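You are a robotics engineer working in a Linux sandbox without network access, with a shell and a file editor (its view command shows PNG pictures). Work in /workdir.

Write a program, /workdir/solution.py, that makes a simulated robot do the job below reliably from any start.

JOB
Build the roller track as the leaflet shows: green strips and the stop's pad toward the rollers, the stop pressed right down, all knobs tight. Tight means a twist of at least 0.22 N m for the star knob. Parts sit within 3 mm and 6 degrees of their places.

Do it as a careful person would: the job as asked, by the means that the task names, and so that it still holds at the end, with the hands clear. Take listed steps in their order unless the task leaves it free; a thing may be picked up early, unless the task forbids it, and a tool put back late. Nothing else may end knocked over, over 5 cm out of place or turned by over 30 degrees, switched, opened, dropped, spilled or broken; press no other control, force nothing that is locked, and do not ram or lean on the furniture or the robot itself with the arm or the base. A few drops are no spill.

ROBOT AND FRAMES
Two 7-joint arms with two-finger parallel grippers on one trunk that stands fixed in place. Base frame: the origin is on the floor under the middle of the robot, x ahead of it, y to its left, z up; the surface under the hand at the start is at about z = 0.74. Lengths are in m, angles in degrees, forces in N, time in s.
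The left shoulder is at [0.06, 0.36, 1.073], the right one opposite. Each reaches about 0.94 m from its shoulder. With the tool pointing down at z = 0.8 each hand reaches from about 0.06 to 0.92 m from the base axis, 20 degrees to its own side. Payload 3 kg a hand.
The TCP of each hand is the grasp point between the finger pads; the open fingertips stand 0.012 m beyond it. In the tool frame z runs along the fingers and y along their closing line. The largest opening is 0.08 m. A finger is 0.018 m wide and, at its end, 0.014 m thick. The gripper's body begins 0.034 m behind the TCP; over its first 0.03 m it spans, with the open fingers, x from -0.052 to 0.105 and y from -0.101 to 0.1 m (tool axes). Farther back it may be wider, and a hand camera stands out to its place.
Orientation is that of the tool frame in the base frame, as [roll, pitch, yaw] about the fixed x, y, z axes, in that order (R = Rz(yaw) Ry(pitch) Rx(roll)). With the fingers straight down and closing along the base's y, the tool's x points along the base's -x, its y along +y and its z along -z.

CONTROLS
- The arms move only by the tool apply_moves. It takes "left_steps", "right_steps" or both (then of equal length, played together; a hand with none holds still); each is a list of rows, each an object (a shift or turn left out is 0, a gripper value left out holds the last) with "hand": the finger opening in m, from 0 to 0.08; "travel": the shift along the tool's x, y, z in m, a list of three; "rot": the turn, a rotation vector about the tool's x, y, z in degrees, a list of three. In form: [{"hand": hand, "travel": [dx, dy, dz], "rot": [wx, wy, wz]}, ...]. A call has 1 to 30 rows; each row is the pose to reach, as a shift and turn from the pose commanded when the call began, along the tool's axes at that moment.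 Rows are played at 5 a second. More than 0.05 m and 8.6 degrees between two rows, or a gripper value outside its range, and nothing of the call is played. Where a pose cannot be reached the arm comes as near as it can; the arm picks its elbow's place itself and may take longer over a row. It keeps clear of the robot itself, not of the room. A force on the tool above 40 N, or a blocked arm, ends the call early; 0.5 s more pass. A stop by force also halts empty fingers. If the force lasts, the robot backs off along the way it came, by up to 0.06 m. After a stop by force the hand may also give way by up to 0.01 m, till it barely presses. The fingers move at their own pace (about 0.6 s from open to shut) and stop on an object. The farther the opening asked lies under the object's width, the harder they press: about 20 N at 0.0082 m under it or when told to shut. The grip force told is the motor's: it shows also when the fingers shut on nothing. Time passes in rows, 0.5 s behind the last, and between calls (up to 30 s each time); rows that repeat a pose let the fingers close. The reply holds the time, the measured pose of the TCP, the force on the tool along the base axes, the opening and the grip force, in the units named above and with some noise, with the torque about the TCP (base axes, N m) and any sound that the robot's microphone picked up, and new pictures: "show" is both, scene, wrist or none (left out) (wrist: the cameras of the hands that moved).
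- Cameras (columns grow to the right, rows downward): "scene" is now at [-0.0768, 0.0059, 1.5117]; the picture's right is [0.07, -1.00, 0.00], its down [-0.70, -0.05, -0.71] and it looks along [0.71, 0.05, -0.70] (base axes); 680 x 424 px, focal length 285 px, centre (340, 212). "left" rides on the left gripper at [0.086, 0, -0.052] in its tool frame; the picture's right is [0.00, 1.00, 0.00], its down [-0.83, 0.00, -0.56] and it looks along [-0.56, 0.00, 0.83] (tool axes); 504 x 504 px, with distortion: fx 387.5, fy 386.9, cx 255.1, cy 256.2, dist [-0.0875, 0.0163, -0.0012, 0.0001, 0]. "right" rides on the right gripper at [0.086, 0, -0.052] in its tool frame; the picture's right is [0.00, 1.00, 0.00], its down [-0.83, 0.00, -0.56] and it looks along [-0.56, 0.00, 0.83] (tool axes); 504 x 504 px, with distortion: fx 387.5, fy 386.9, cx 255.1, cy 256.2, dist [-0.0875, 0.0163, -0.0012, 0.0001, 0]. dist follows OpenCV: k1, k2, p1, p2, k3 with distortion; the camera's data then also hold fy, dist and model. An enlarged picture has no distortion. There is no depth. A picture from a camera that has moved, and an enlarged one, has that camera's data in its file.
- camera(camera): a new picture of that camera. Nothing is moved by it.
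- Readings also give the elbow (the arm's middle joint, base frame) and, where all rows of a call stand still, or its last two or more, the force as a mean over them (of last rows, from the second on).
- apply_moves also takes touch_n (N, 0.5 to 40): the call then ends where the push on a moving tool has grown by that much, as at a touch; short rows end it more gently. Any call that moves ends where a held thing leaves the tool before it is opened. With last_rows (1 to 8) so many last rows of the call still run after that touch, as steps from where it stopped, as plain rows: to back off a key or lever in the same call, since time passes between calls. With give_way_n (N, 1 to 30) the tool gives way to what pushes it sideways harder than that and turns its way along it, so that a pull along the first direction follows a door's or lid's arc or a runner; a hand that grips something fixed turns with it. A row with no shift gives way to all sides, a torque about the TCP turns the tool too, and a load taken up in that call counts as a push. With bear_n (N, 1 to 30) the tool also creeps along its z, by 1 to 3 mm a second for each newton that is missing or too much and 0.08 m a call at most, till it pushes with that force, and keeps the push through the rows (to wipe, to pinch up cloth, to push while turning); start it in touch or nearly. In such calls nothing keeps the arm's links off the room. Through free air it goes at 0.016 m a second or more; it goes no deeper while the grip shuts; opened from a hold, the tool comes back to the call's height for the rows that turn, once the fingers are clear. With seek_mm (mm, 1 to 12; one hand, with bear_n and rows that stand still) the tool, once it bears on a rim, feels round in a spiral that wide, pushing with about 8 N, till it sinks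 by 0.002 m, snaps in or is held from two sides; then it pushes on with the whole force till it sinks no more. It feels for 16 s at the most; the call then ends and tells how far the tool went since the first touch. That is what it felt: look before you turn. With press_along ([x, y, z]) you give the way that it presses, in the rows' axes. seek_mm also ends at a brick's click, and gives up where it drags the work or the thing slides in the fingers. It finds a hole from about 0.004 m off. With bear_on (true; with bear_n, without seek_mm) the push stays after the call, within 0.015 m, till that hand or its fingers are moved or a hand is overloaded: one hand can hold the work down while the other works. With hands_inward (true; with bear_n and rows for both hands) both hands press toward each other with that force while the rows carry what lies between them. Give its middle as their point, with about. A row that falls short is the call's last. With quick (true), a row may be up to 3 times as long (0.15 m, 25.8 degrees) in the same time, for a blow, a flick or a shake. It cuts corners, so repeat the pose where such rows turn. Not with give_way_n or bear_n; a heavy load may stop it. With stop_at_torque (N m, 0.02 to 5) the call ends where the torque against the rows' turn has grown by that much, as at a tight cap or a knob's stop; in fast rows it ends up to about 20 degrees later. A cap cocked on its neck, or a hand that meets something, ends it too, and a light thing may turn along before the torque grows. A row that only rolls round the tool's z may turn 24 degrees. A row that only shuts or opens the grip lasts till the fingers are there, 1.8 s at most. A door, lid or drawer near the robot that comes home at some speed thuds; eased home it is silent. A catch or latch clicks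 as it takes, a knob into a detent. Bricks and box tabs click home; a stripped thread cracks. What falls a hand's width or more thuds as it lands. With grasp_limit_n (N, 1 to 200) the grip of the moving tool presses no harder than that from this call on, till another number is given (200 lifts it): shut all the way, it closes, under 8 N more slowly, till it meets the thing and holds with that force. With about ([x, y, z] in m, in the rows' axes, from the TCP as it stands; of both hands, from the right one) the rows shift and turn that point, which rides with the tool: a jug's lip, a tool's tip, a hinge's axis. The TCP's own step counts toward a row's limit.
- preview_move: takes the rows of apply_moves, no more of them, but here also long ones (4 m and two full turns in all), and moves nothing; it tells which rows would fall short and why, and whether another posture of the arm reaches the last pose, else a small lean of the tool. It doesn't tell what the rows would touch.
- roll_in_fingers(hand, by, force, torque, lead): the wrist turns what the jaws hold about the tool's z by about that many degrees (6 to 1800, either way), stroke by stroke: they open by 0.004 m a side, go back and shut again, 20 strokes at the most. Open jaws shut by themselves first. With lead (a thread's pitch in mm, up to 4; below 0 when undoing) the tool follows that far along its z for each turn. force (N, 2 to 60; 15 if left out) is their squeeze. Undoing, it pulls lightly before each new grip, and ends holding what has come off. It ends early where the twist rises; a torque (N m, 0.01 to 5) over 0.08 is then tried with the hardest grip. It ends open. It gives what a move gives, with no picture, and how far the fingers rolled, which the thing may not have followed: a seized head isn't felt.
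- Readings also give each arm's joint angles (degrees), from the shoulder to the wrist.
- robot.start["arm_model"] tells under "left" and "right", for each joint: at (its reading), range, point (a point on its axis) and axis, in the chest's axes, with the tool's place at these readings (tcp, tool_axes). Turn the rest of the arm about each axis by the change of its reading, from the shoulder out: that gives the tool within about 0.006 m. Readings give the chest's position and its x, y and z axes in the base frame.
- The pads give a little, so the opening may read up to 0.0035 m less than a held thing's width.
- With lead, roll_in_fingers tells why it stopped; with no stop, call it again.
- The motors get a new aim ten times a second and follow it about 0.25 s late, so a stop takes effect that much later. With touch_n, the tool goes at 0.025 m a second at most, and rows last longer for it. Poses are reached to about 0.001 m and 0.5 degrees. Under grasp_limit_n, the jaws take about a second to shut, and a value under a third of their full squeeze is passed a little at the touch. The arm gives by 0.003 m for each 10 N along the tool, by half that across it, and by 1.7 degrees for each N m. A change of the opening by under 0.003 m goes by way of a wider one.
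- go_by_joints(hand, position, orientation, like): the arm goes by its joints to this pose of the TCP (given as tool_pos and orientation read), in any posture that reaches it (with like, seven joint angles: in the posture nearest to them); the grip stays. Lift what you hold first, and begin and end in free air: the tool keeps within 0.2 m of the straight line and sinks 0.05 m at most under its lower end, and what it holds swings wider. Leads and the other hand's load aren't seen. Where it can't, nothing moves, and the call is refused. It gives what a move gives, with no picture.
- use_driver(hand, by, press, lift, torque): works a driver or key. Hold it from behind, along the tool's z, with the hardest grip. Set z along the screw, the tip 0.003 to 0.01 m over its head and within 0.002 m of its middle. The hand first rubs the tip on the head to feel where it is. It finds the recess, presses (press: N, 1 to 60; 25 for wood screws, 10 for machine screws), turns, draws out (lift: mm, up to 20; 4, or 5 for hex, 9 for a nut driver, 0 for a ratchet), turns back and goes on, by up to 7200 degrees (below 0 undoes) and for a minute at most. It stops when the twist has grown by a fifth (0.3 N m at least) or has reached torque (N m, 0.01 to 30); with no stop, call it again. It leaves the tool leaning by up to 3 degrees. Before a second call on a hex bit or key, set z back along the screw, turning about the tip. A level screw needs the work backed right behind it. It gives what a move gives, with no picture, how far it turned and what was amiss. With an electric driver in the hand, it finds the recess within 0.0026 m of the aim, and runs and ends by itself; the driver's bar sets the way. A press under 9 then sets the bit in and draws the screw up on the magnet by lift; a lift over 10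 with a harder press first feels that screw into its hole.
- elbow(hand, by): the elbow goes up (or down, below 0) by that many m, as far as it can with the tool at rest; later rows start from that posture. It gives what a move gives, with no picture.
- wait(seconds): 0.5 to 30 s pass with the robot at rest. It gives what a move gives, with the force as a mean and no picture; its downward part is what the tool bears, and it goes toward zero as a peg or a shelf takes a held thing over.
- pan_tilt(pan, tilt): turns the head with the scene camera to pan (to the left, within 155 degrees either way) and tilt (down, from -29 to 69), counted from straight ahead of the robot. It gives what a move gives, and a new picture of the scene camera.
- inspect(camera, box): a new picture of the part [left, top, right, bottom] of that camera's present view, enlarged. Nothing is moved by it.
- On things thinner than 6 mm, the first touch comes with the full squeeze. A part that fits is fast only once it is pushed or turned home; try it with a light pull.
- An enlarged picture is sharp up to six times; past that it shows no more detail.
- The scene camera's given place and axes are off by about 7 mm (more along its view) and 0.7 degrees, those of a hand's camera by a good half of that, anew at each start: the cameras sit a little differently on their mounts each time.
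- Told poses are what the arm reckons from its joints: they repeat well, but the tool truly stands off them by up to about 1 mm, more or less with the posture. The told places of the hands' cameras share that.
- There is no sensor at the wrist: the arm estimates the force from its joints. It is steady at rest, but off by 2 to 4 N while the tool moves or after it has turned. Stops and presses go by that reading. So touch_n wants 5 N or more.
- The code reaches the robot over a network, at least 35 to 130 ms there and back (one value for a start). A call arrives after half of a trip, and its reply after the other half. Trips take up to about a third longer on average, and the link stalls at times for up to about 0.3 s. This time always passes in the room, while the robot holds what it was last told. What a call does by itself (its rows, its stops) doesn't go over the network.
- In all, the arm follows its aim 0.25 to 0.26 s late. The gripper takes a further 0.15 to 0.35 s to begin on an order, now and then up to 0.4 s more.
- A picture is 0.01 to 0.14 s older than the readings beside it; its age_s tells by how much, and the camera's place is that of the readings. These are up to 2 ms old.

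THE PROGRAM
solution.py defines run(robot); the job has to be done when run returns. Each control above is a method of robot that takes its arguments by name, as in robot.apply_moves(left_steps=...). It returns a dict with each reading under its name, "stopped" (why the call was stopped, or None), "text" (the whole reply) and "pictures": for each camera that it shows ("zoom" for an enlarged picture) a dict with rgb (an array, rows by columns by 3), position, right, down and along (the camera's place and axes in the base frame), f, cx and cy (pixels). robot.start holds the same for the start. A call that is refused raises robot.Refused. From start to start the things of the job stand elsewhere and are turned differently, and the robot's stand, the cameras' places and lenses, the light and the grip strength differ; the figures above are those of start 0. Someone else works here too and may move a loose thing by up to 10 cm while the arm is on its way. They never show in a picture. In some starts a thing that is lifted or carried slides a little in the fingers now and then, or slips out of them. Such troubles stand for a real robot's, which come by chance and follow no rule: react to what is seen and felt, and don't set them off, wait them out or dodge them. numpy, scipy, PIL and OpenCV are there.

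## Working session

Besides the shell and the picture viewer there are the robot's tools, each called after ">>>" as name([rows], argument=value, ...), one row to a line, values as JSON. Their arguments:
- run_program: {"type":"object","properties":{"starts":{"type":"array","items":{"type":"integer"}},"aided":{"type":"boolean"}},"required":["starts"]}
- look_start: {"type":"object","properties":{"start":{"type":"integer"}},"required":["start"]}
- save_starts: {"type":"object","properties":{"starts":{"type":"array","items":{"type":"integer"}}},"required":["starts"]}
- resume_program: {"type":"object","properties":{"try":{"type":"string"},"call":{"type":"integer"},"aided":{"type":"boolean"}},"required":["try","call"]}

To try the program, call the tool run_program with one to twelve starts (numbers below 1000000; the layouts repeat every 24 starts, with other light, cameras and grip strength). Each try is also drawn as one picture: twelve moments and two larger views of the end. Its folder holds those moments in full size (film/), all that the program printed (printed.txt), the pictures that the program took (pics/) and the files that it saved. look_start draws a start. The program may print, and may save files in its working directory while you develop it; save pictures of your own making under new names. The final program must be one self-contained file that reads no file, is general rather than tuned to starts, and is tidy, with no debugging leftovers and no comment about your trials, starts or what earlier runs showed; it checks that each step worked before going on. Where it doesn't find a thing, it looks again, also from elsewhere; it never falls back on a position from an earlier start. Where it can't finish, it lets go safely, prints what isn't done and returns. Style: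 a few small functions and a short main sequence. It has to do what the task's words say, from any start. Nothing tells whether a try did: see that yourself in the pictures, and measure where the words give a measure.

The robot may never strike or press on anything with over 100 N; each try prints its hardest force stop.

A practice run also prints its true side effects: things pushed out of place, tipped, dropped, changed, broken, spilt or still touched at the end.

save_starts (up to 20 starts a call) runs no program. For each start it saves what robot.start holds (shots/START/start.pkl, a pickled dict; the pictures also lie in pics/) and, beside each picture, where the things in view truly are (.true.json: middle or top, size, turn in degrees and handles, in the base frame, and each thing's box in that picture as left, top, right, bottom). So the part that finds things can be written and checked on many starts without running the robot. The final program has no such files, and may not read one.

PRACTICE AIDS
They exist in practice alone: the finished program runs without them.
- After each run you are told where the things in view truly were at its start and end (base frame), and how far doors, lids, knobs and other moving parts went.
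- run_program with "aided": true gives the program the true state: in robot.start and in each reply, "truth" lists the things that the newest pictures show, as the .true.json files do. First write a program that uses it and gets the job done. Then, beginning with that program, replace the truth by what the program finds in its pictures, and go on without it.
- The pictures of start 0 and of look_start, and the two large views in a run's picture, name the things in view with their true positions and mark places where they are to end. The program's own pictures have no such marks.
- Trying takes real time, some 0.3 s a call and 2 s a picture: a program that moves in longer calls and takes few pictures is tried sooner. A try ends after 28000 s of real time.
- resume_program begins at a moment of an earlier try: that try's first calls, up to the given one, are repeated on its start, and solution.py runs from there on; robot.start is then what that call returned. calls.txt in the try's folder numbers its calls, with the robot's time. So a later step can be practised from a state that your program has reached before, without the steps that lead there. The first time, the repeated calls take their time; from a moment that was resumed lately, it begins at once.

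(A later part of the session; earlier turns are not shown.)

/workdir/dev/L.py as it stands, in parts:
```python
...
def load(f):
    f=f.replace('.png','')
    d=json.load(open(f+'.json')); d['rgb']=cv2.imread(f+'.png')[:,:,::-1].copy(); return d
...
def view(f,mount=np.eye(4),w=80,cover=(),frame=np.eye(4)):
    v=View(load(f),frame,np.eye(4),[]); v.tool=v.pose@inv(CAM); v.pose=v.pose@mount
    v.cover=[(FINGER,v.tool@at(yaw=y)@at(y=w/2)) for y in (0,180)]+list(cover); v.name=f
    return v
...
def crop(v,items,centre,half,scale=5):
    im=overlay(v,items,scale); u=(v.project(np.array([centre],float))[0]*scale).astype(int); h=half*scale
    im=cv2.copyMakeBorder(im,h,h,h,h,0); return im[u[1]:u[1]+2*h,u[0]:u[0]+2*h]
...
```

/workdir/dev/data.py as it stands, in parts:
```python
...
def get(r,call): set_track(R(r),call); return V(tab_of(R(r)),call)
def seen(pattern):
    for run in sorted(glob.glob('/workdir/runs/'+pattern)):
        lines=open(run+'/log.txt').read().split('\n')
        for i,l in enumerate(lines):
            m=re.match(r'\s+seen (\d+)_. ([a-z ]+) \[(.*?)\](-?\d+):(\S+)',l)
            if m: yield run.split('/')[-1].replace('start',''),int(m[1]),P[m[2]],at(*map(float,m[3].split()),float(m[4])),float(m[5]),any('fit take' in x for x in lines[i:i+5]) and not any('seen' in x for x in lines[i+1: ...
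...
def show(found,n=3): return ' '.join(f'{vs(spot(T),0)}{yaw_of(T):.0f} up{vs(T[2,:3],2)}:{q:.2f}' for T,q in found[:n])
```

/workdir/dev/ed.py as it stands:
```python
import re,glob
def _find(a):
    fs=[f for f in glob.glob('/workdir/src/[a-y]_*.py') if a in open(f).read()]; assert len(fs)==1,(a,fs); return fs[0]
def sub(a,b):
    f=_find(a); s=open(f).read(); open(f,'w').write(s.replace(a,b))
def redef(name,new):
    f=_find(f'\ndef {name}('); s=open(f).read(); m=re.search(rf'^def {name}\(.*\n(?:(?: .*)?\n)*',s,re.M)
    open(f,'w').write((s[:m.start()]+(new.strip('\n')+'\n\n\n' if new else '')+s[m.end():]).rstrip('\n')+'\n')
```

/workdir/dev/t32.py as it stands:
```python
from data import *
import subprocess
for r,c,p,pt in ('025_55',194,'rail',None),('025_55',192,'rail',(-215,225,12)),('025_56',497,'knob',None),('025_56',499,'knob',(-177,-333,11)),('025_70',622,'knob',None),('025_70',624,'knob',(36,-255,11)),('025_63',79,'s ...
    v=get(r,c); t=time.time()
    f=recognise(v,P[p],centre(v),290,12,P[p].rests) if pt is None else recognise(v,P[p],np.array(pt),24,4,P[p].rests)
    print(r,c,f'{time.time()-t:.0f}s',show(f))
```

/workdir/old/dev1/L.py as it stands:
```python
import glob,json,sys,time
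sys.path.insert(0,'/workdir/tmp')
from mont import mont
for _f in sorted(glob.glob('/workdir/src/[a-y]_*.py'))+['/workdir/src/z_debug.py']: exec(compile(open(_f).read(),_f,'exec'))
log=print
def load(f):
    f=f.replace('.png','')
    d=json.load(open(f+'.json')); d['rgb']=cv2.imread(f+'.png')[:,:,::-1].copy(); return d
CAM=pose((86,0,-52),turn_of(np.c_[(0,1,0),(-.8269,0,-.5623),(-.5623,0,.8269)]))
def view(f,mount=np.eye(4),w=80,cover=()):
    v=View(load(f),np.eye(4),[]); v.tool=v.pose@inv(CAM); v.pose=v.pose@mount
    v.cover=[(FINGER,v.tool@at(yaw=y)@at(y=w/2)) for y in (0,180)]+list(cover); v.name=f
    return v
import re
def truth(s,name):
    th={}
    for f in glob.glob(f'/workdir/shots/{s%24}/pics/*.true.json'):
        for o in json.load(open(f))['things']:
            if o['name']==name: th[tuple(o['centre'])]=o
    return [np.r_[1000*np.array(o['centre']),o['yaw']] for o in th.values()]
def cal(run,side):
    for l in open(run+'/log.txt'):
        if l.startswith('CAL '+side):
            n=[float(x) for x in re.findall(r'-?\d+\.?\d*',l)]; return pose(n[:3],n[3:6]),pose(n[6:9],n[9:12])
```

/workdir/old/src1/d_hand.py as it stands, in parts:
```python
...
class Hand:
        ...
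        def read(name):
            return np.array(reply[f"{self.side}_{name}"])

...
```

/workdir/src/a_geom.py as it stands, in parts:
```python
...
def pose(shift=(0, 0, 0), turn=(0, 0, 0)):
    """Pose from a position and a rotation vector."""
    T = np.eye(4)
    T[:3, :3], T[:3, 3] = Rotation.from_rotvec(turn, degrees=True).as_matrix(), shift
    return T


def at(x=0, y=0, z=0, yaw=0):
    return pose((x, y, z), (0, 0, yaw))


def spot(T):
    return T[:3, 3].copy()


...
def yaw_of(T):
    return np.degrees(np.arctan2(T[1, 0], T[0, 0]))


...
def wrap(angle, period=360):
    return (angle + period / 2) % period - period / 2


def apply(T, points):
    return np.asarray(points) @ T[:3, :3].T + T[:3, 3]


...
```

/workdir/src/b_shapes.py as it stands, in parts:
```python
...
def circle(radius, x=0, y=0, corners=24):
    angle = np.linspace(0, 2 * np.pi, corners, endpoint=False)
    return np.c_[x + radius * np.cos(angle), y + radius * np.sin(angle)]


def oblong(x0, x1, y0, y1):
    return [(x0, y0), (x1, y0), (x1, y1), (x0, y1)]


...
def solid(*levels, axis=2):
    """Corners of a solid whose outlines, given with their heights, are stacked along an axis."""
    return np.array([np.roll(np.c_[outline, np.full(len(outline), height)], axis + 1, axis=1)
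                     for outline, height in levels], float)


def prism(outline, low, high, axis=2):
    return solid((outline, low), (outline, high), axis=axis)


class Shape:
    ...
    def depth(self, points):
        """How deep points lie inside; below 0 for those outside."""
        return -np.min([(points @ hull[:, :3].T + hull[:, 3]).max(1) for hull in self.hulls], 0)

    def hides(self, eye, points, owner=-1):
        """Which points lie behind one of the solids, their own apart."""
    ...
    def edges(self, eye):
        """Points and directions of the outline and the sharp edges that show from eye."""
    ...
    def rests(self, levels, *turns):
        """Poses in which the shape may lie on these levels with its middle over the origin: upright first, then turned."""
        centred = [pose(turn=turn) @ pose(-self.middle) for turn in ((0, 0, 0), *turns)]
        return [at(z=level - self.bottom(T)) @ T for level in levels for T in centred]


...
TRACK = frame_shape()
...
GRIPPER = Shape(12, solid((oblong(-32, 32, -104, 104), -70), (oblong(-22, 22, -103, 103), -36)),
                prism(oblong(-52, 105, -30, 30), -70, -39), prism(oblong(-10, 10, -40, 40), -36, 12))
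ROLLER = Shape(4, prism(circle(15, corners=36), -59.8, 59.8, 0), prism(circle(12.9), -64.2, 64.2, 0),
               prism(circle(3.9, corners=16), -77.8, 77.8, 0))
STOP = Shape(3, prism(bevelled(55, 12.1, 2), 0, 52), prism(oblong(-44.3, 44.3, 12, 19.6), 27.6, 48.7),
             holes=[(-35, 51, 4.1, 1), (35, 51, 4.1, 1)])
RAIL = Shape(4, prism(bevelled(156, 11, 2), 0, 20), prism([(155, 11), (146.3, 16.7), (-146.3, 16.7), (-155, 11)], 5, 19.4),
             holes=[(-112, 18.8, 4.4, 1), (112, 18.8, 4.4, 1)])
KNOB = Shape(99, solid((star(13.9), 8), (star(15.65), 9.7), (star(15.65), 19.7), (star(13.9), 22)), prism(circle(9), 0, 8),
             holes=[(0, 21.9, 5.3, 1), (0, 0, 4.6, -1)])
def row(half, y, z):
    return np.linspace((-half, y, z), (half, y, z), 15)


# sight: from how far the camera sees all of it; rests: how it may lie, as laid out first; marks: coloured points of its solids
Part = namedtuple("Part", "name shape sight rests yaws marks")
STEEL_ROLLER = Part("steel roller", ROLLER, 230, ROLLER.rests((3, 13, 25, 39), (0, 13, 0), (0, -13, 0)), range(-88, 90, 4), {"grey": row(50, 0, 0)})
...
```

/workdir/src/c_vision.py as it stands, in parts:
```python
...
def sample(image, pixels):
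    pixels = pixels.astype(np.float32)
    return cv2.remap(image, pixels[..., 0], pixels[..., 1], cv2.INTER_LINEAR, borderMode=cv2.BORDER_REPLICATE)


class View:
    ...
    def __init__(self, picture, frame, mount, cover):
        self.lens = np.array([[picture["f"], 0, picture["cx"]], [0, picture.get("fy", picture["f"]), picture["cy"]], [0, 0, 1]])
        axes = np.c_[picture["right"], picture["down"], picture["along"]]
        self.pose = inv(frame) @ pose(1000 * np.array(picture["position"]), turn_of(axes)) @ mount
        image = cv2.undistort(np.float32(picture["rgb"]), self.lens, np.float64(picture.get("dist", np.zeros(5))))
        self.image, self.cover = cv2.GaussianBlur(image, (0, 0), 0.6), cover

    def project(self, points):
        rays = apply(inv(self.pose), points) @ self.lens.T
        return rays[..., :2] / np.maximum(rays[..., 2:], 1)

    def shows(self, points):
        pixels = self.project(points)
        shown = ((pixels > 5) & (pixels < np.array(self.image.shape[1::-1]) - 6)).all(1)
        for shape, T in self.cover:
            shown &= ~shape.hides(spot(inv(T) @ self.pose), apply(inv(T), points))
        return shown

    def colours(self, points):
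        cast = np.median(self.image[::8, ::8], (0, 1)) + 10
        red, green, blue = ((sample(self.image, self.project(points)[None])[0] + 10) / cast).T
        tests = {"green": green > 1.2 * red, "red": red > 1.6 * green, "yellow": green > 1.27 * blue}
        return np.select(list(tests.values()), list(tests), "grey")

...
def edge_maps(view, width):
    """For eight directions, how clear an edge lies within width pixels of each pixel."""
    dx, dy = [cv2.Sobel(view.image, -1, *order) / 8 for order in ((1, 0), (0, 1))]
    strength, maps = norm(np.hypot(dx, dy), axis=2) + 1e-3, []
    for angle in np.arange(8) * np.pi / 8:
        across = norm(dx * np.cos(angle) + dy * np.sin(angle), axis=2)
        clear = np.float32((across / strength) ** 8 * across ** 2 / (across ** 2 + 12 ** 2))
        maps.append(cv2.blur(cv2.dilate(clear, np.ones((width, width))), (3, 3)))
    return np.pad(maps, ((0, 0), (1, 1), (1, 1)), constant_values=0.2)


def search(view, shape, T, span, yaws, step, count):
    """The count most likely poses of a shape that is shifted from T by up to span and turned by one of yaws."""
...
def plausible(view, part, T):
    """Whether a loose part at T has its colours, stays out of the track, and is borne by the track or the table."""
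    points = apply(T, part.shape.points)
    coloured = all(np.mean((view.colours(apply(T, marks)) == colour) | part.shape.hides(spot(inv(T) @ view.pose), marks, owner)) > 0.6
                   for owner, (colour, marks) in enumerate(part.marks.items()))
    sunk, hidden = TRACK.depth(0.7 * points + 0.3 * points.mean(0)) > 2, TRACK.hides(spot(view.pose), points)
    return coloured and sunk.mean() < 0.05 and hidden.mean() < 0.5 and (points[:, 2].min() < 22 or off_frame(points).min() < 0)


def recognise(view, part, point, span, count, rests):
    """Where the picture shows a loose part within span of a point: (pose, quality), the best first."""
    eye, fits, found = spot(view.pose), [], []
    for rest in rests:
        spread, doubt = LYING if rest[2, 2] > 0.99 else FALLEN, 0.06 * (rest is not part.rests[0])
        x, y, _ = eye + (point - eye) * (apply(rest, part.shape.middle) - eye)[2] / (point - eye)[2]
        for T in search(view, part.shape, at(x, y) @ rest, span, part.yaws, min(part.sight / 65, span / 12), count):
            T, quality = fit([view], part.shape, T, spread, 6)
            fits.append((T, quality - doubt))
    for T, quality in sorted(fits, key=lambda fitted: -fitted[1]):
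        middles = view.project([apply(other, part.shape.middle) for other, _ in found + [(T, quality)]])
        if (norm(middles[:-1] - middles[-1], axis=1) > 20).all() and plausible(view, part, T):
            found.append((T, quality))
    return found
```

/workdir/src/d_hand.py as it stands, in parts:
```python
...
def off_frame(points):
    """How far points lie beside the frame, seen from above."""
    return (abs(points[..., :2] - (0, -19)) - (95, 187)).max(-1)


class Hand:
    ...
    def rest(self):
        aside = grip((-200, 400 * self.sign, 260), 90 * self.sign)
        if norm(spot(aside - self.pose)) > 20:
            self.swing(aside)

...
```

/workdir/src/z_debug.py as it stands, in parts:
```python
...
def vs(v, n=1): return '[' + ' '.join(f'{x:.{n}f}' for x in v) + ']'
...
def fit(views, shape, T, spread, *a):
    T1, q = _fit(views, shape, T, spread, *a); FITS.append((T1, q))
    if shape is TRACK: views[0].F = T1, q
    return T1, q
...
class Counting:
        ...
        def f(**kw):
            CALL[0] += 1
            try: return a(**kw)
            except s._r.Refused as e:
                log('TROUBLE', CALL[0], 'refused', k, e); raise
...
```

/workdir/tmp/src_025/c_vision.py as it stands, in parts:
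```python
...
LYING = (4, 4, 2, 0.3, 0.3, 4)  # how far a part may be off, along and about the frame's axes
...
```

```bash
cd /workdir/dev && export OMP_NUM_THREADS=1 && cat > t34.py <<'E'
from data import *
ims=[]
for r,c,pt in ('025_63',79,(-10,-135,30)),('025_63',162,(0,-130,30)):
    v=get(r,c); fs=[]
    for tilt in (0,10,20,30):
      for z in 20,35:
        for T in search(v,ROLLER,at(pt[0],pt[1],z)@pose(turn=(0,tilt,0)),30,range(-60,60,3),2.5,4): fs.append(fit([v],ROLLER,T,FALLEN,6))
    fs.sort(key=lambda f:-f[1]); print(show(fs,5)); T=fs[0][0]; pts=apply(T,ROLLER.points)
    print(plausible(v,STEEL_ROLLER,T),(TRACK.depth(0.7 * pts + 0.3 * pts.mean(0)) > 2).mean(),TRACK.hides(spot(v.pose),pts).mean(),v.colours(apply(T,row(50,0,0))))
    ims.append(crop(v,[(ROLLER,T)],pt,80,4))
cv2.imwrite('../tmp/m.jpg',np.hstack([cv2.copyMakeBorder(i,0,640-len(i),0,0,0) for i in ims]))
E
python3 t34.py
```

```text
[1 -126 21]17 up[-0.33 -0.01 0.95]:0.59 [-1 -126 34]17 up[-0.37 -0.01 0.93]:0.59 [-1 -126 34]16 up[-0.36 0.03 0.93]:0.58 [3 -125 17]17 up[-0.28 -0.02 0.96]:0.51 [-5 -128 18]16 up[-0.48 -0.01 0.87]:0.46
True 0.0 0.008685800604229608 ['grey' 'grey' 'grey' 'grey' 'grey' 'grey' 'grey' 'grey' 'grey' 'grey' 'grey' 'grey' 'grey' 'grey' 'grey']
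[-3 -149 21]-2 up[0.05 -0.00 1.00]:0.44 [10 -125 18]41 up[-0.33 -0.01 0.94]:0.35 [6 -140 37]28 up[0.07 -0.00 1.00]:0.33 [6 -136 33]41 up[-0.37 -0.01 0.93]:0.33 [-1 -134 20]36 up[-0.18 0.00 0.98]:0.31
True 0.0 0.05740181268882175 ['grey' 'grey' 'grey' 'grey' 'grey' 'grey' 'grey' 'grey' 'grey' 'grey' 'grey' 'grey' 'grey' 'grey' 'grey']
```

View /workdir/tmp/m.jpg

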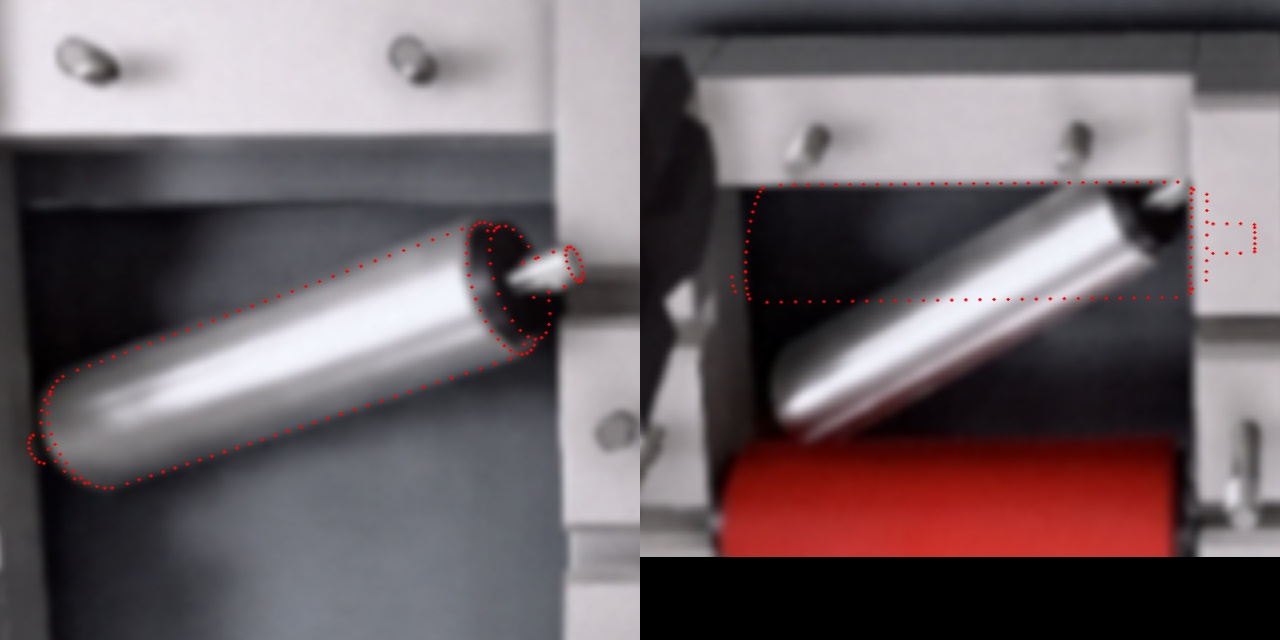

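```bash
cd /workdir/dev && export OMP_NUM_THREADS=1 && python3 - <<'E'
from ed import *
sub('''        self.image, self.cover = cv2.GaussianBlur(image, (0, 0), 0.6), cover
''','''        self.image, self.cover = cv2.GaussianBlur(image, (0, 0), 0.6), cover
        self.heeded = np.pad(np.ones_like(image[5:-5, 5:-5, 0]), 5)
''')
sub('''    def shows(self, points):
        pixels = self.project(points)
        shown = ((pixels > 5) & (pixels < np.array(self.image.shape[1::-1]) - 6)).all(1)
''','''    def ignore(self, shape):
        """Pay no more heed to the edges of a shape that stands at the origin."""
        points, _ = shape.edges(spot(self.pose))
        for pixel, distance in zip(self.project(points).round().astype(int).tolist(), norm(points - spot(self.pose), axis=1)):
            cv2.circle(self.heeded, pixel, round(3.5 * self.lens[0, 0] / distance), 0, -1)

    def shows(self, points):
        shown = sample(self.heeded, self.project(points)[None])[0] == 1
''')
sub("clear = np.float32((across / strength) ** 8 * across ** 2 / (across ** 2 + 12 ** 2))","clear = view.heeded * np.float32((across / strength) ** 8 * across ** 2 / (across ** 2 + 12 ** 2))")
sub('''    eye, fits, found = spot(view.pose), [], []
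''','''    eye, fits, found = spot(view.pose), [], []
    view.ignore(TRACK)
''')
sub("and (points[:, 2].min() < 22 or off_frame(points).min() < 0)","and -7 < points[:, 2].min() < (80 if off_frame(points).min() < 0 else 22)")
E
python3 t32.py &
cat > t35.py <<'E'
from data import *
# recorded sightings on the frame
n={}
for r,c,p,T,q,close in seen('02[45]_*'):
    if off_frame(spot(T))<0 and n.setdefault(p.name,[0])[0]<(9 if 'roller' in p.name else 5):
        n[p.name][0]+=1; v=get(r,c); f=recognise(v,p,apply(T,p.shape.middle),24,4,p.rests); print(r,c,p.name,close,vs(spot(T),0),q,'->',show(f,2))
E
python3 t35.py > ../tmp/o.txt; wait; cat ../tmp/o.txt
```

```text
025_55 194 52s [-229 228 7]-104 up[0.00 -0.76 0.65]:0.86 [-208 266 0]-104 up[0.00 0.00 1.00]:0.15 [-238 190 8]-104 up[0.01 -0.76 0.65]:0.10
025_55 192 6s [-229 228 8]-104 up[0.00 -0.77 0.64]:0.83 [-206 225 17]-104 up[-0.00 -1.00 0.02]:0.05
025_56 497 19s [-177 -333 -0]120 up[-0.00 0.00 1.00]:0.89 [37 -341 -0]-15 up[-0.00 -0.00 1.00]:0.67 [-375 -391 17]29 up[-0.00 1.00 0.00]:0.10
025_56 499 1s [-177 -334 20]60 up[0.01 0.02 -1.00]:0.52 [-166 -333 22]-120 up[0.02 -0.03 -1.00]:0.06
025_70 622 18s [38 -256 21]148 up[-0.00 0.02 -1.00]:0.65 [88 -334 -0]16 up[-0.00 0.00 1.00]:0.65 [188 -97 16]17 up[0.00 1.00 -0.04]:0.36
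025_70 624 1s [37 -256 20]-154 up[0.00 0.01 -1.00]:0.51
025_63 79 41s [-49 -266 18]-9 up[0.00 -0.00 1.00]:0.68 [-3 -127 18]17 up[-0.00 -0.00 1.00]:0.44 [-1 104 54]-2 up[0.00 0.00 1.00]:0.36
025_63 162 35s [4 -125 18]32 up[-0.00 -0.00 1.00]:0.42 [-267 -348 18]-91 up[-0.00 -0.00 1.00]:0.36 [-31 -353 28]81 up[0.00 0.00 1.00]:0.29
025_50 146 4s [25 469 -0]-15 up[-0.00 -0.00 1.00]:0.78 [41 464 53]-15 up[0.03 0.02 -1.00]:0.25 [23 467 52]11 up[1.00 -0.01 0.02]:0.20
024_25 42 steel roller False [2 65 18] 0.69 -> 
024_25 189 stop True [-79 0 50] 0.8 -> [-79 0 102]90 up[-0.00 -0.00 -1.00]:0.92 [-56 15 52]178 up[1.00 -0.00 0.06]:0.41
024_25 631 knob True [-79 112 74] 0.41 -> 
024_25 743 knob False [-79 -113 77] 0.41 -> 
024_29 160 stop True [-78 -0 50] 0.76 -> [-78 -0 102]90 up[-0.00 0.06 -1.00]:0.87 [-71 -8 103]-112 up[1.00 -0.02 -0.05]:0.33
024_29 220 rail False [-57 -13 0] 0.5 -> 
024_29 227 rail False [-57 -13 0] 0.51 -> 
024_29 234 rail False [-57 -13 0] 0.5 -> 
024_34 165 stop True [-79 -0 49] 0.81 -> [-79 -1 50]-90 up[0.00 -0.00 1.00]:0.91 [-92 14 65]90 up[-0.01 1.00 0.02]:0.38
024_34 289 knob False [66 132 -0] 0.19 -> 
024_34 294 knob False [-77 138 0] 0.22 -> 
024_37 169 stop True [-78 0 50] 0.81 -> [-78 0 51]-90 up[0.00 -0.00 1.00]:0.87 [-77 -8 103]101 up[-1.00 -0.01 -0.06]:0.48
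024_39 160 stop True [-78 0 50] 0.82 -> [-78 0 50]-90 up[0.00 -0.00 1.00]:0.88 [-77 -8 102]103 up[-1.00 -0.01 -0.06]:0.43
024_43 627 knob True [-80 112 75] 0.45 -> 
024_47 42 steel roller False [1 64 18] 0.7 -> 
025_50 24 steel roller False [-31 149 18] 0.56 -> 
025_50 42 steel roller False [-31 148 18] 0.58 -> 
025_50 236 rail False [-29 56 56] 0.94 -> [-29 56 56]84 up[0.00 -0.00 1.00]:0.90 [-31 34 56]84 up[0.00 -0.00 1.00]:0.14
025_54 42 steel roller False [2 66 18] 0.6 -> [3 91 67]12 up[0.23 0.00 0.97]:0.94
025_54 202 rail False [-28 54 55] 0.97 -> [-28 54 55]84 up[-0.00 0.00 1.00]:0.91 [-20 22 72]84 up[0.02 -1.00 0.03]:0.07
025_59 42 steel roller False [-29 148 18] 0.64 -> 
025_62 42 steel roller False [-30 148 17] 0.52 -> 
025_63 135 steel roller False [14 -127 18] 0.44 -> [1 -138 29]30 up[-0.27 0.01 0.96]:0.69 [16 -119 31]13 up[0.24 -0.00 0.97]:0.29
025_63 135 steel roller False [11 -140 40] 0.37 -> [1 -138 29]30 up[-0.27 0.01 0.96]:0.69 [16 -119 31]13 up[0.24 -0.00 0.97]:0.28
```

```bash
cd /workdir/dev && ./lb 025_start59 113 175 | cut -c1-130; ./pm 3 0.8 025_59:125 025_59:127 025_54:42
```

```text
 #113 l 180.5 [-89.4 350.2 331.7] 90.1 24.9 F [-1.1 -0.9 -0.3] w 80 0
 seen 0114_l red roller [-46.6 281.2 18.2]22:0.69
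 #115 l 188 [-91.5 262.4 164.2] 23.7 26 F [0.4 -1.1 -0.2] w 80 0
 seen 0116_l red roller [-47.5 281.7 18.6]22:0.79
 #117 l 191.1 [-71.4 272.6 66.2] 23.4 26.5 F [-0.4 -0.6 -0.6] w 45 0.1
 #118 l 193.5 [-71 272.8 22.2] 23.3 26.4 F [-1.3 1.4 3.3] w 45 0.1
  take 0119_l ROLLER n2 d [-0.4 0.4 1.1] [0 0 0.1] at [-47.9 282.1 19.7] [0 0.1 21.8] q 0.86
 #120 l 195.1 [-71 272.8 22] 23.3 26.2 F [1.1 1.6 3.3] w 29.4 29.9
 #121 l 198.8 [-41.3 35.5 118.4] 8.7 26.2 F [0.2 -1.9 0.1] w 0 22.8 stopped in row 15 (left hand): the held thing left the tool; t
TROUBLE 121 stopped in row 15 (left hand): the held thing left the tool; the commanded pose is now the measured one
 #122 l 200.2 [-40.6 38.3 119.5] 8.9 26.4 F [-0.7 -1.4 0.1] w 10 0.1
 #123 l 201.6 [-40.6 38.1 179.3] 8.9 26.4 F [-0.4 -0.3 -0.2] w 10 0.2
 #124 l 203.9 [-64.2 32 164.6] 9.4 25.7 F [1.1 -0.7 0.3] w 80 0.1
 seen 0125_l red roller
 #126 l 205.2 [-64.3 32.2 199.3] 9.4 25.6 F [0.8 -0.4 -1.1] w 80 0
 #127 l 207.5 [-80.1 75.3 311.9] 89.9 25 F [-1.6 -0.5 -0.9] w 80 0.1
 seen 0128_l red roller [-52.8 228.6 18.4]17:0.62
 #129 l 215 [-124.9 204.6 160.1] 20.6 33.5 F [0.4 -1 -1] w 80 0.1
 seen 0130_l red roller [-53.1 228.6 18.7]16:0.76 [-37.4 233.3 18.4]16:0.21
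 #131 l 218.3 [-77.9 221.4 67.1] 18.5 26.7 F [-0.4 0.2 0.8] w 44.9 0.1
 #132 l 220.8 [-78.5 221.3 21.3] 18.5 26.7 F [-0.2 0.4 1.9] w 44.9 0
  take 0133_l ROLLER n2 d [-0.5 0 1.2] [0 0 0.1] at [-53.6 228.6 19.9] [0 0 16.6] q 0.84
 #134 l 222.8 [-78.9 220.7 21.1] 18 26.4 F [-0.9 -2.7 0.7] w 29.5 30.2
 #135 l 224.9 [-71.7 180.6 118.1] 16 26.5 F [0.5 -1.3 -0.2] w 0 20.6 stopped in row 8 (left hand): the held thing left the tool; t
TROUBLE 135 stopped in row 8 (left hand): the held thing left the tool; the commanded pose is now the measured one
 #136 l 226.3 [-71.1 183.4 117.7] 16.1 26.5 F [1.4 -0.3 -0.9] w 10 0
 #137 l 228.1 [-70.9 183.1 178.6] 16.1 26.5 F [1.6 0.7 -0.1] w 10 0
 #138 l 230.5 [-92.2 174.7 163.9] 16.5 25.9 F [1.4 -0.5 -0.3] w 79.6 0.1
 seen 0139_l red roller
 #140 l 231.8 [-92.9 174.4 199.1] 16.5 25.8 F [1.1 -0.8 -1.3] w 79.6 0.1
 #141 l 234.1 [-46.4 197.4 332] 90 25 F [0.7 -0.7 -2.3] w 79.6 0.1
 seen 0142_l red roller [-55.5 228 18.4]23:0.68
 #143 l 241.3 [-99.8 208.6 164.5] 25.2 25.7 F [1.9 -1 -0.7] w 79.6 0.1
 seen 0144_l red roller [-56.1 228.4 18.8]23:0.75
 #145 l 244.7 [-80.7 218.9 66] 25.2 26.2 F [1.2 -0.6 -1.2] w 44.5 0
 #146 l 247 [-80.1 218.3 35.2] 25.5 26.1 F [0 1.7 2.7] w 44.5 0.1 TOUCH
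 #147 l 248.3 [-80.4 220.3 28.6] 25.5 26.2 F [1.3 4.2 0.6] w 44.5 0.1 TOUCH
 #148 l 249.2 [-80.8 219.8 21.8] 25.5 26.1 F [-1.6 4.8 -0.4] w 44.5 0.1
  take 0149_l ROLLER n2 d [-0.2 0 1.5] [0 0 0.1] at [-56.3 228.3 20.3] [0 0 23.3] q 0.87
 #150 l 251.3 [-80.8 219.8 21.9] 25.5 26.2 F [-1.6 4.9 0] w 29.5 29.7
 #151 l 256.3 [-25.9 -84.1 77.8] 1.8 26.1 F [-0.5 0.1 -3] w 29.5 30.4
  m 0152_l ROLLER n2 d [0.4 0.8 -0.3] [0 0.1 -0.4] at [0.3 -85.2 75.8] [0.7 0.1 -0.5] q 0.87 F[-0.4 0.3 -0.2]0.52
 #153 l 257.8 [-26.1 -83.2 61.9] 2.7 26.4 F [-0.4 -0.6 -3.5] w 29.5 29.5
  m 0154_l ROLLER n2 d [-0.2 0.1 -0.1] [0 -0.2 0] at [0 -83.9 59.9] [-0.1 -0.3 -0.1] q 0.88 F[-0.7 -0.4 1.1]0.39
 #155 l 261.1 [-26.2 -83 41.7] 2.7 26.5 F [-2.6 1.6 3.2] w 29.5 29.6
  m 0156_l ROLLER n2 d [-1.5 -0.3 -0.1] [0 0.2 0] at [-1.7 -84 39.7] [-0.1 -0.1 0] q 0.85 F[1.2 0.6 0]0.86
 #157 l 263 [-26.2 -82.9 40.6] 2.6 26.2 F [0 0.2 1.2] w 39.6 0
 #158 l 264.7 [-26.1 -83.1 100.2] 2.6 26.2 F [0.5 0.5 0.3] w 39.6 0
  m 0159_l ROLLER n2 d [0.2 0.4 -0.4] [0 0 0] at [0.2 -83.6 39.6] [0 0 0] q 0.77 F[-0.2 0.1 -0.4]0.62
STEP 7 fit_roller right call 159 05:52:07
 #160 l 266.2 [-26.1 -83.3 199.3] 2.6 26.1 F [1.5 0 -0.5] w 79.6 0.1
 #161 l 268.8 [-200.4 400.3 260.2] 90 0.2 F [-0.9 0.7 0] w 79.6 0.1
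 #162 r 270.8 [-89.7 -349.2 331.9] -90.3 25.2 F [0.6 -0.5 0] w 80 0.1
 seen 0163_r steel roller [10.6 -250.1 17.8]-3:0.48 [1 -182.3 17.8]0:0.38 [-29.5 -182.5 17.6]0:0.33 [0.5 -147.9 18]0:0.32 [-77.8 -
 #164 r 279.1 [12.7 -250 165.6] -2.9 12.8 F [-2.6 -0.8 0.6] w 80 0
 seen 0165_r steel roller [9.9 -248.3 18.3]-3:0.58
 #166 r 282.5 [1.4 -248.7 65.6] -3.2 7.8 F [0.4 0.3 0.6] w 45 0
 #167 r 285.2 [1.7 -249.7 24.7] -3.2 7.8 F [-1.8 -2.2 -0.4] w 44.7 0 TOUCH
 #168 r 286 [2.2 -249.5 24.4] -3.1 7.9 F [-1.5 -3.6 3.3] w 44.4 0
 #169 r 287.9 [2.4 -253.4 25.2] -3 8 F [1.4 -6.6 1.2] w 53.6 0.1
 #170 r 289.4 [1.8 -247.7 81] -3.3 7.9 F [-0.4 -0.1 0.3] w 54.8 0
 #171 r 290.6 [2.1 -247.3 200.5] -3.2 7.9 F [1.5 -1.4 -1.3] w 79.8 0
 #172 r 293.4 [-90.1 -350.2 332] -90.1 24.8 F [1.7 -1 0.3] w 79.8 0.1
 seen 0173_r steel roller [10.5 -250.1 17.6]-3:0.47 [-29.8 -181.2 17.7]-2:0.41 [0.6 -182.8 18.2]-0:0.38 [0.1 -147.8 17.9]-0:0.37 [
 #174 r 300.9 [-44.6 -247.1 162.3] -5.4 27.6 F [3.1 0 -1.5] w 79.8 0
 seen 0175_r steel roller [10.2 -248.7 18.1]-3:0.72Traceback (most recent call last):
  File "/workdir/dev/./pm", line 9, in <module>
    o=c.endswith('o'); c=int(c.rstrip('o')); i=[int(n[:4]) for n in names].index(c)
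                                               ~~~~~~~~~~~~~~~~~~~~~~~~~~~~~~~~~^^^
ValueError: 127 is not in list
```

View /workdir/tmp/m.jpg

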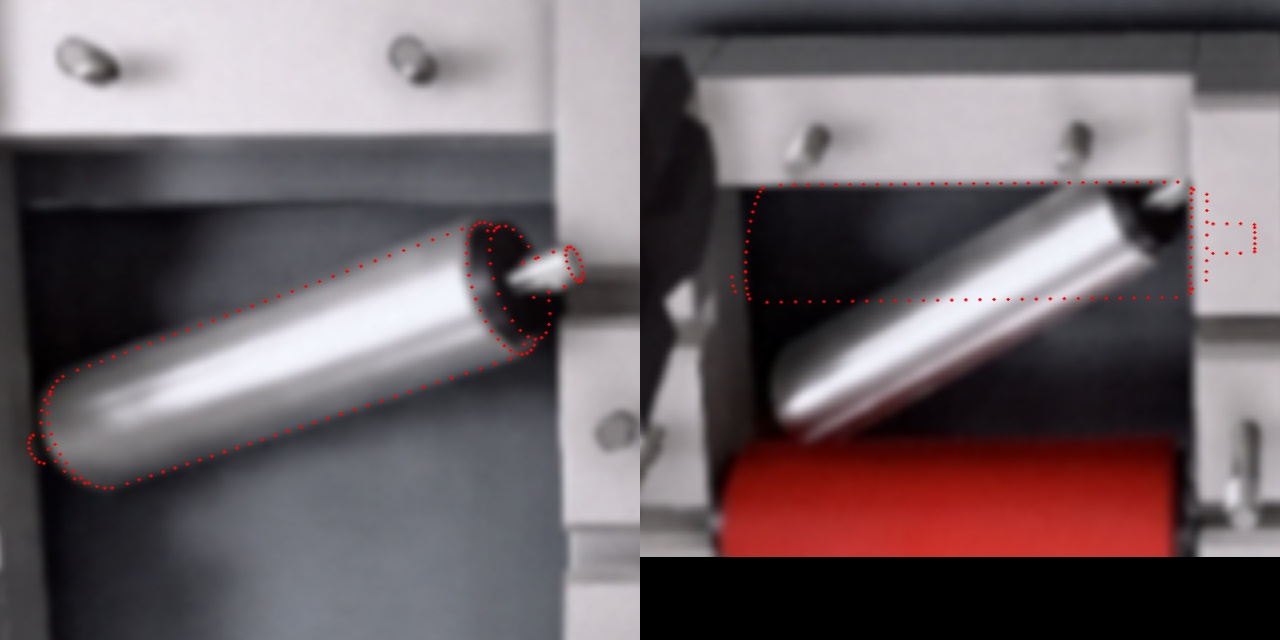

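```bash
cd /workdir/runs && for d in 025_*; do awk -v d=${d#025_start} '/^STEP/{s=$2" "$3} /^TROUBLE/{print d, s, substr($0,9,75)}' $d/log.txt; done | grep -v '^\(55\|56\|63\|70\|59\)'; cd ../dev; grep -A32 'STEP 12' ../runs/025_start61/log.txt | tail -14 | sed 's/ M \[.*//' | cut -c1-170; grep -h 'fit measure.*KNOB' ../runs/025_start6[12]/log.txt | cut -c17-170 | head -12
```

```text
50 10 press_stop 206 the stop doesn't sit right
61 8 pass_stop 149 the stop isn't seen where it should be
61 12 fit_far_rail 236 the rail doesn't sit right
67 20 start_knob 585 stopped in row 9 (right hand): the force on the tool passed its limit a
68 12 fit_far_rail 237 the rail doesn't sit right
71 12 fit_far_rail 224 the rail doesn't go onto its studs
  #224 r 406.4 [71.5 -120.3 117.1] yaw -0.3 lean 32.2 F [-0.3 -15.3 -1.8]
    fit measure 0225_l RAIL n2 d [0.5 -0.9 -0.1] [0.3 0.9 0.5] at [79.5 -0.9 87.9] [1.0 0.5 90.5] q 0.73 F[-0.2 -0.1 -0.3]0.70 F[0.1 0.5 -0.1]0.59
  #227 l 408.6 [68.8 120.6 112.5] yaw -0.2 lean 31.8 F [-0.9 18.3 -2.4]
  #227 r 408.6 [70.0 -119.5 112.1] yaw -0.3 lean 32.2 F [-1.2 -16.5 -1.0]
    fit measure 0228_l RAIL n2 d [-1.0 -0.5 0.6] [-0.3 0.0 -0.4] at [79.3 -0.1 82.5] [0.8 0.7 90.0] q 0.74 F[-0.5 -0.4 -0.4]0.70 F[0.3 0.5 -0.6]0.51
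  #230 l 410.0 [68.2 120.8 111.2] yaw -0.2 lean 31.8 F [-0.6 16.8 -1.8]
  #230 r 410.0 [69.6 -119.1 111.8] yaw -0.3 lean 32.2 F [0.1 -14.6 -2.3]
    fit measure 0231_l RAIL n2 d [0.0 0.2 0.4] [0.0 0.1 0.0] at [78.7 0.3 81.7] [0.8 0.8 90.1] q 0.74 F[-0.3 -0.5 -0.5]0.63 F[0.3 0.6 -0.1]0.63
  #233 l 413.7 [68.9 121.2 86.5] yaw -0.2 lean 31.8 F [0.7 17.2 0.4]
  #233 r 413.7 [69.4 -119.0 86.8] yaw -0.4 lean 32.2 F [-1.2 -17.1 -0.6]
  #234 l 418.2 [46.6 128.6 137.1] yaw -0.5 lean 32.2 F [0.6 0.6 -0.2]
  #234 r 418.2 [48.3 -127.7 136.9] yaw -0.3 lean 32.7 F [-1.4 -0.8 0.1]
    fit measure 0235_l RAIL n2 d [-1.3 0.3 -2.4] [0.5 2.9 0.2] at [77.7 0.3 47.6] [2.7 1.9 90.2] q 0.79 F[-0.1 -0.5 0.1]0.69 F[-0.1 -0.2 0.6]0.66
TROUBLE 236 the rail doesn't sit right
0310_r KNOB n6 d [-0.1 0.2 -0.2] [0.1 -0.2 0.1] at [-164.6 -0.0 28.6] [0.1 -0.3 12.6] q 0.53 F[0.0 0.0 0.0]0.00
0312_r KNOB n6 d [0.4 0.3 -0.1] [0.0 -0.0 0.1] at [-164.8 0.6 7.4] [0.1 -0.2 12.7] q 0.53 F[0.0 0.0 0.0]0.00
0314_r KNOB n22 d [-0.2 -0.4 -0.0] [0.0 0.1 0.1] at [-165.1 0.1 -0.2] [0.2 -0.2 12.8] q 0.47 F[0.0 0.0 0.0]0.00
0326_l KNOB n38 d [0.7 0.6 -0.8] [-0.0 -0.2 -0.1] at [79.4 112.6 103.1] [0.0 -0.3 7.9] q 0.40 F[-0.6 -1.3 0.3]0.80
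0328_l KNOB n34 d [0.3 -0.0 0.3] [-0.1 0.2 -0.1] at [78.7 111.7 84.1] [-0.0 0.3 7.7] q 0.42 F[-0.9 -0.8 -0.1]0.66
0330_l KNOB n46 d [0.1 -0.1 -0.3] [0.2 0.2 0.8] at [79.4 112.9 77.6] [0.2 0.5 8.5] q 0.37 F[-1.1 -1.1 -0.2]0.70
0516_r KNOB n2 d [-0.2 0.0 0.4] [0.0 -0.2 0.1] at [-165.7 -0.4 29.4] [0.3 -0.3 11.8] q 0.56 F[0.0 0.0 0.0]0.00
0518_r KNOB n2 d [0.5 -0.2 -0.4] [-0.0 -0.0 0.0] at [-165.0 0.3 8.2] [-0.2 -0.1 11.4] q 0.54 F[0.0 0.0 0.0]0.00
0520_r KNOB n20 d [-0.1 0.0 -0.2] [-0.1 -0.1 0.2] at [-164.4 1.1 -0.4] [-0.2 -0.3 11.7] q 0.47 F[0.0 0.0 0.0]0.00
0532_l KNOB n22 d [-1.3 -0.9 -2.4] [0.4 0.0 0.0] at [-80.5 110.9 100.8] [0.6 0.2 -29.0] q 0.51 F[1.6 -0.3 2.2]0.55
0534_l KNOB n16 d [-0.4 0.4 0.7] [0.0 -0.4 -0.1] at [-79.4 112.6 84.5] [0.2 -0.3 -29.6] q 0.49 F[1.6 -0.5 1.9]0.59
0536_l KNOB n4 d [0.0 0.4 -0.1] [-0.1 -0.1 -0.0] at [-79.0 111.6 83.2] [-0.4 -0.0 -29.7] q 0.54 F[1.6 -0.5 1.8]0.60
```

```bash
cd /workdir/dev && export OMP_NUM_THREADS=1 && cp -r ../src ../tmp/src_mid && python3 - <<'E'
from ed import *
import re
s=open('/workdir/src/b_shapes.py').read()
s=s[:s.index('# sight: from how far')]+'''# sight: from how far the camera sees all of it; rests: how it may lie, as laid out first; marks: coloured points of its solids;
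# tilts: of the hand, to turn it over; spare: the place for that, if not where it lies
Part = namedtuple("Part", "name shape sight rests yaws marks tilts spare", defaults=((), None))
LEANS = [(0, lean, 0) for lean in (0, -28, 27, 52, 62)]
STEEL_ROLLER = Part("steel roller", ROLLER, 230, ROLLER.rests((3, 13, 25, 38), (0, 14, 0), (0, -14, 0)),
                    range(-88, 90, 4), {"grey": row(50, 0, 0)})
BRAKE_ROLLER = STEEL_ROLLER._replace(name="red roller", marks={"red": row(50, 0, 0)})
END_STOP = Part("stop", STOP, 200, STOP.rests((0, 20, 52), (90, 0, 0), (-75, 0, 0), (0, 90, 0), (0, -90, 0)),
                range(-180, 180, 5), {"yellow": row(25, 0, 45)}, LEANS, at(-79, 0, 50, -90))
GUIDE_RAIL = Part("rail", RAIL, 330, RAIL.rests((0, 55), (-48, 0, 0), (-90, 0, 0), (90, 0, 0)), range(-180, 180, 2),
                  {"grey": row(100, 0, 17), "green": row(140, 14.5, 17)}, [(roll, 0, 0) for roll in (0, 25, -25, 50, -50)])
STAR_KNOB = Part("knob", KNOB, 170, KNOB.rests((0, 46, 70), (180, 0, 0), (90, 0, 0), (55, 0, 0)),
                 range(-180, 180, 15), {}, LEANS, at(-180))
'''
s=s.replace("prism(oblong(-10, 10, -40, 40), -36, 12))","solid((oblong(-10, 10, -54, 54), -36), (oblong(-10, 10, -38, 38), 12)))")
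open('/workdir/src/b_shapes.py','w').write(s)
sub("spread, doubt = LYING if rest[2, 2] > 0.99 else FALLEN, 0.06 * (rest is not part.rests[0])","spread, doubt = (LYING, 0.03 * (rest is not part.rests[0])) if rest[2, 2] > 0.99 else (FALLEN, 0.08)")
sub("min(part.sight / 65, span / 12)","min(part.sight / 65, span / 24)")
E
python3 - <<'E'
import json,glob
for f in glob.glob('/workdir/shots/0/pics/*scene*.true.json'):
    for o in json.load(open(f))['things']: print(o['name'],o['centre'],o.get('size'))
E
cat > t36.py <<'E'
from data import *
import random
rows=[x for x in seen('02[45]_*') if x[5] and (x[2] is not STAR_KNOB or spot(x[3])[2]<10)]; random.seed(1); random.shuffle(rows); n={}; k=int(sys.argv[1])
for r,c,p,T,q,close in rows[k::2]:
    n[p.name]=n.get(p.name,0)+1
    if n[p.name]>14: continue
    v=get(r,c); t=time.time(); m=apply(T,p.shape.middle); f=recognise(v,p,m,60,4,p.rests); t=time.time()-t
    a=random.uniform(0,6.3); g=[x for x in recognise(v,p,m+(90*np.cos(a),90*np.sin(a),0),60,4,p.rests) if not (x[0][2,2]>.99 and abs(x[0][2,3]-T[2,3])<4 and x[1]>.55)]
    ok=bool(f) and f[0][0][2,2]>.99 and norm(spot(f[0][0]-T))<3.5 and (p is STAR_KNOB or abs(wrap(yaw_of(T)-yaw_of(f[0][0])))<3)
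    print(p.name.replace(' ','_'),r,c,f'{t:.0f}s',q,f'{f[0][1] if f else 0:.2f}',f'{g[0][1] if g else 0:.2f}','' if ok and f[0][1]>.5 else 'BAD '+vs(spot(T),0)+' '+show(f,2), 'FALSE '+show(g,1) if g and g[0][1]>.38 else '',flush=True)
E
python3 t36.py 0 > ../tmp/o0.txt & python3 t36.py 1 > ../tmp/o1.txt; wait; cat ../tmp/o[01].txt | sort | grep 'BAD\|FALSE'; cat ../tmp/o[01].txt | awk '{n[$1]++; t[$1]+=$4; a[$1]+=$5; b[$1]+=$6; c[$1]+=$7} END{for(k in n) print k,n[k],t[k]/n[k],a[k]/n[k],b[k]/n[k],c[k]/n[k]}'
```

```text
steel roller [0.714, 0.352, 0.76] [0.029, 0.156, 0.029]
steel roller [0.743, 0.24, 0.76] [0.029, 0.156, 0.029]
steel roller [0.813, -0.245, 0.76] [0.029, 0.156, 0.029]
steel roller [0.817, -0.303, 0.76] [0.029, 0.156, 0.029]
brake roller [0.729, 0.296, 0.76] [0.029, 0.156, 0.029]
steel roller [0.82, -0.361, 0.76] [0.029, 0.156, 0.029]
guide rail [0.554, 0.192, 0.75] [0.312, 0.028, 0.02]
guide rail [0.606, -0.182, 0.75] [0.312, 0.028, 0.02]
star knob [0.702, -0.508, 0.751] [0.034, 0.032, 0.022]
star knob [0.66, -0.434, 0.751] [0.034, 0.032, 0.022]
star knob [0.783, -0.434, 0.751] [0.034, 0.032, 0.022]
star knob [0.901, -0.448, 0.751] [0.034, 0.032, 0.022]
end stop [0.723, 0.467, 0.766] [0.032, 0.11, 0.052]
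roller cradle [0.729, 0.296, 0.749] [0.168, 0.1, 0.019]
roller cradle [0.817, -0.303, 0.749] [0.168, 0.1, 0.019]
Still running in the background as job /tmp/bash_jobs.1000/5dee4f4fd872 (pid 6323).
```

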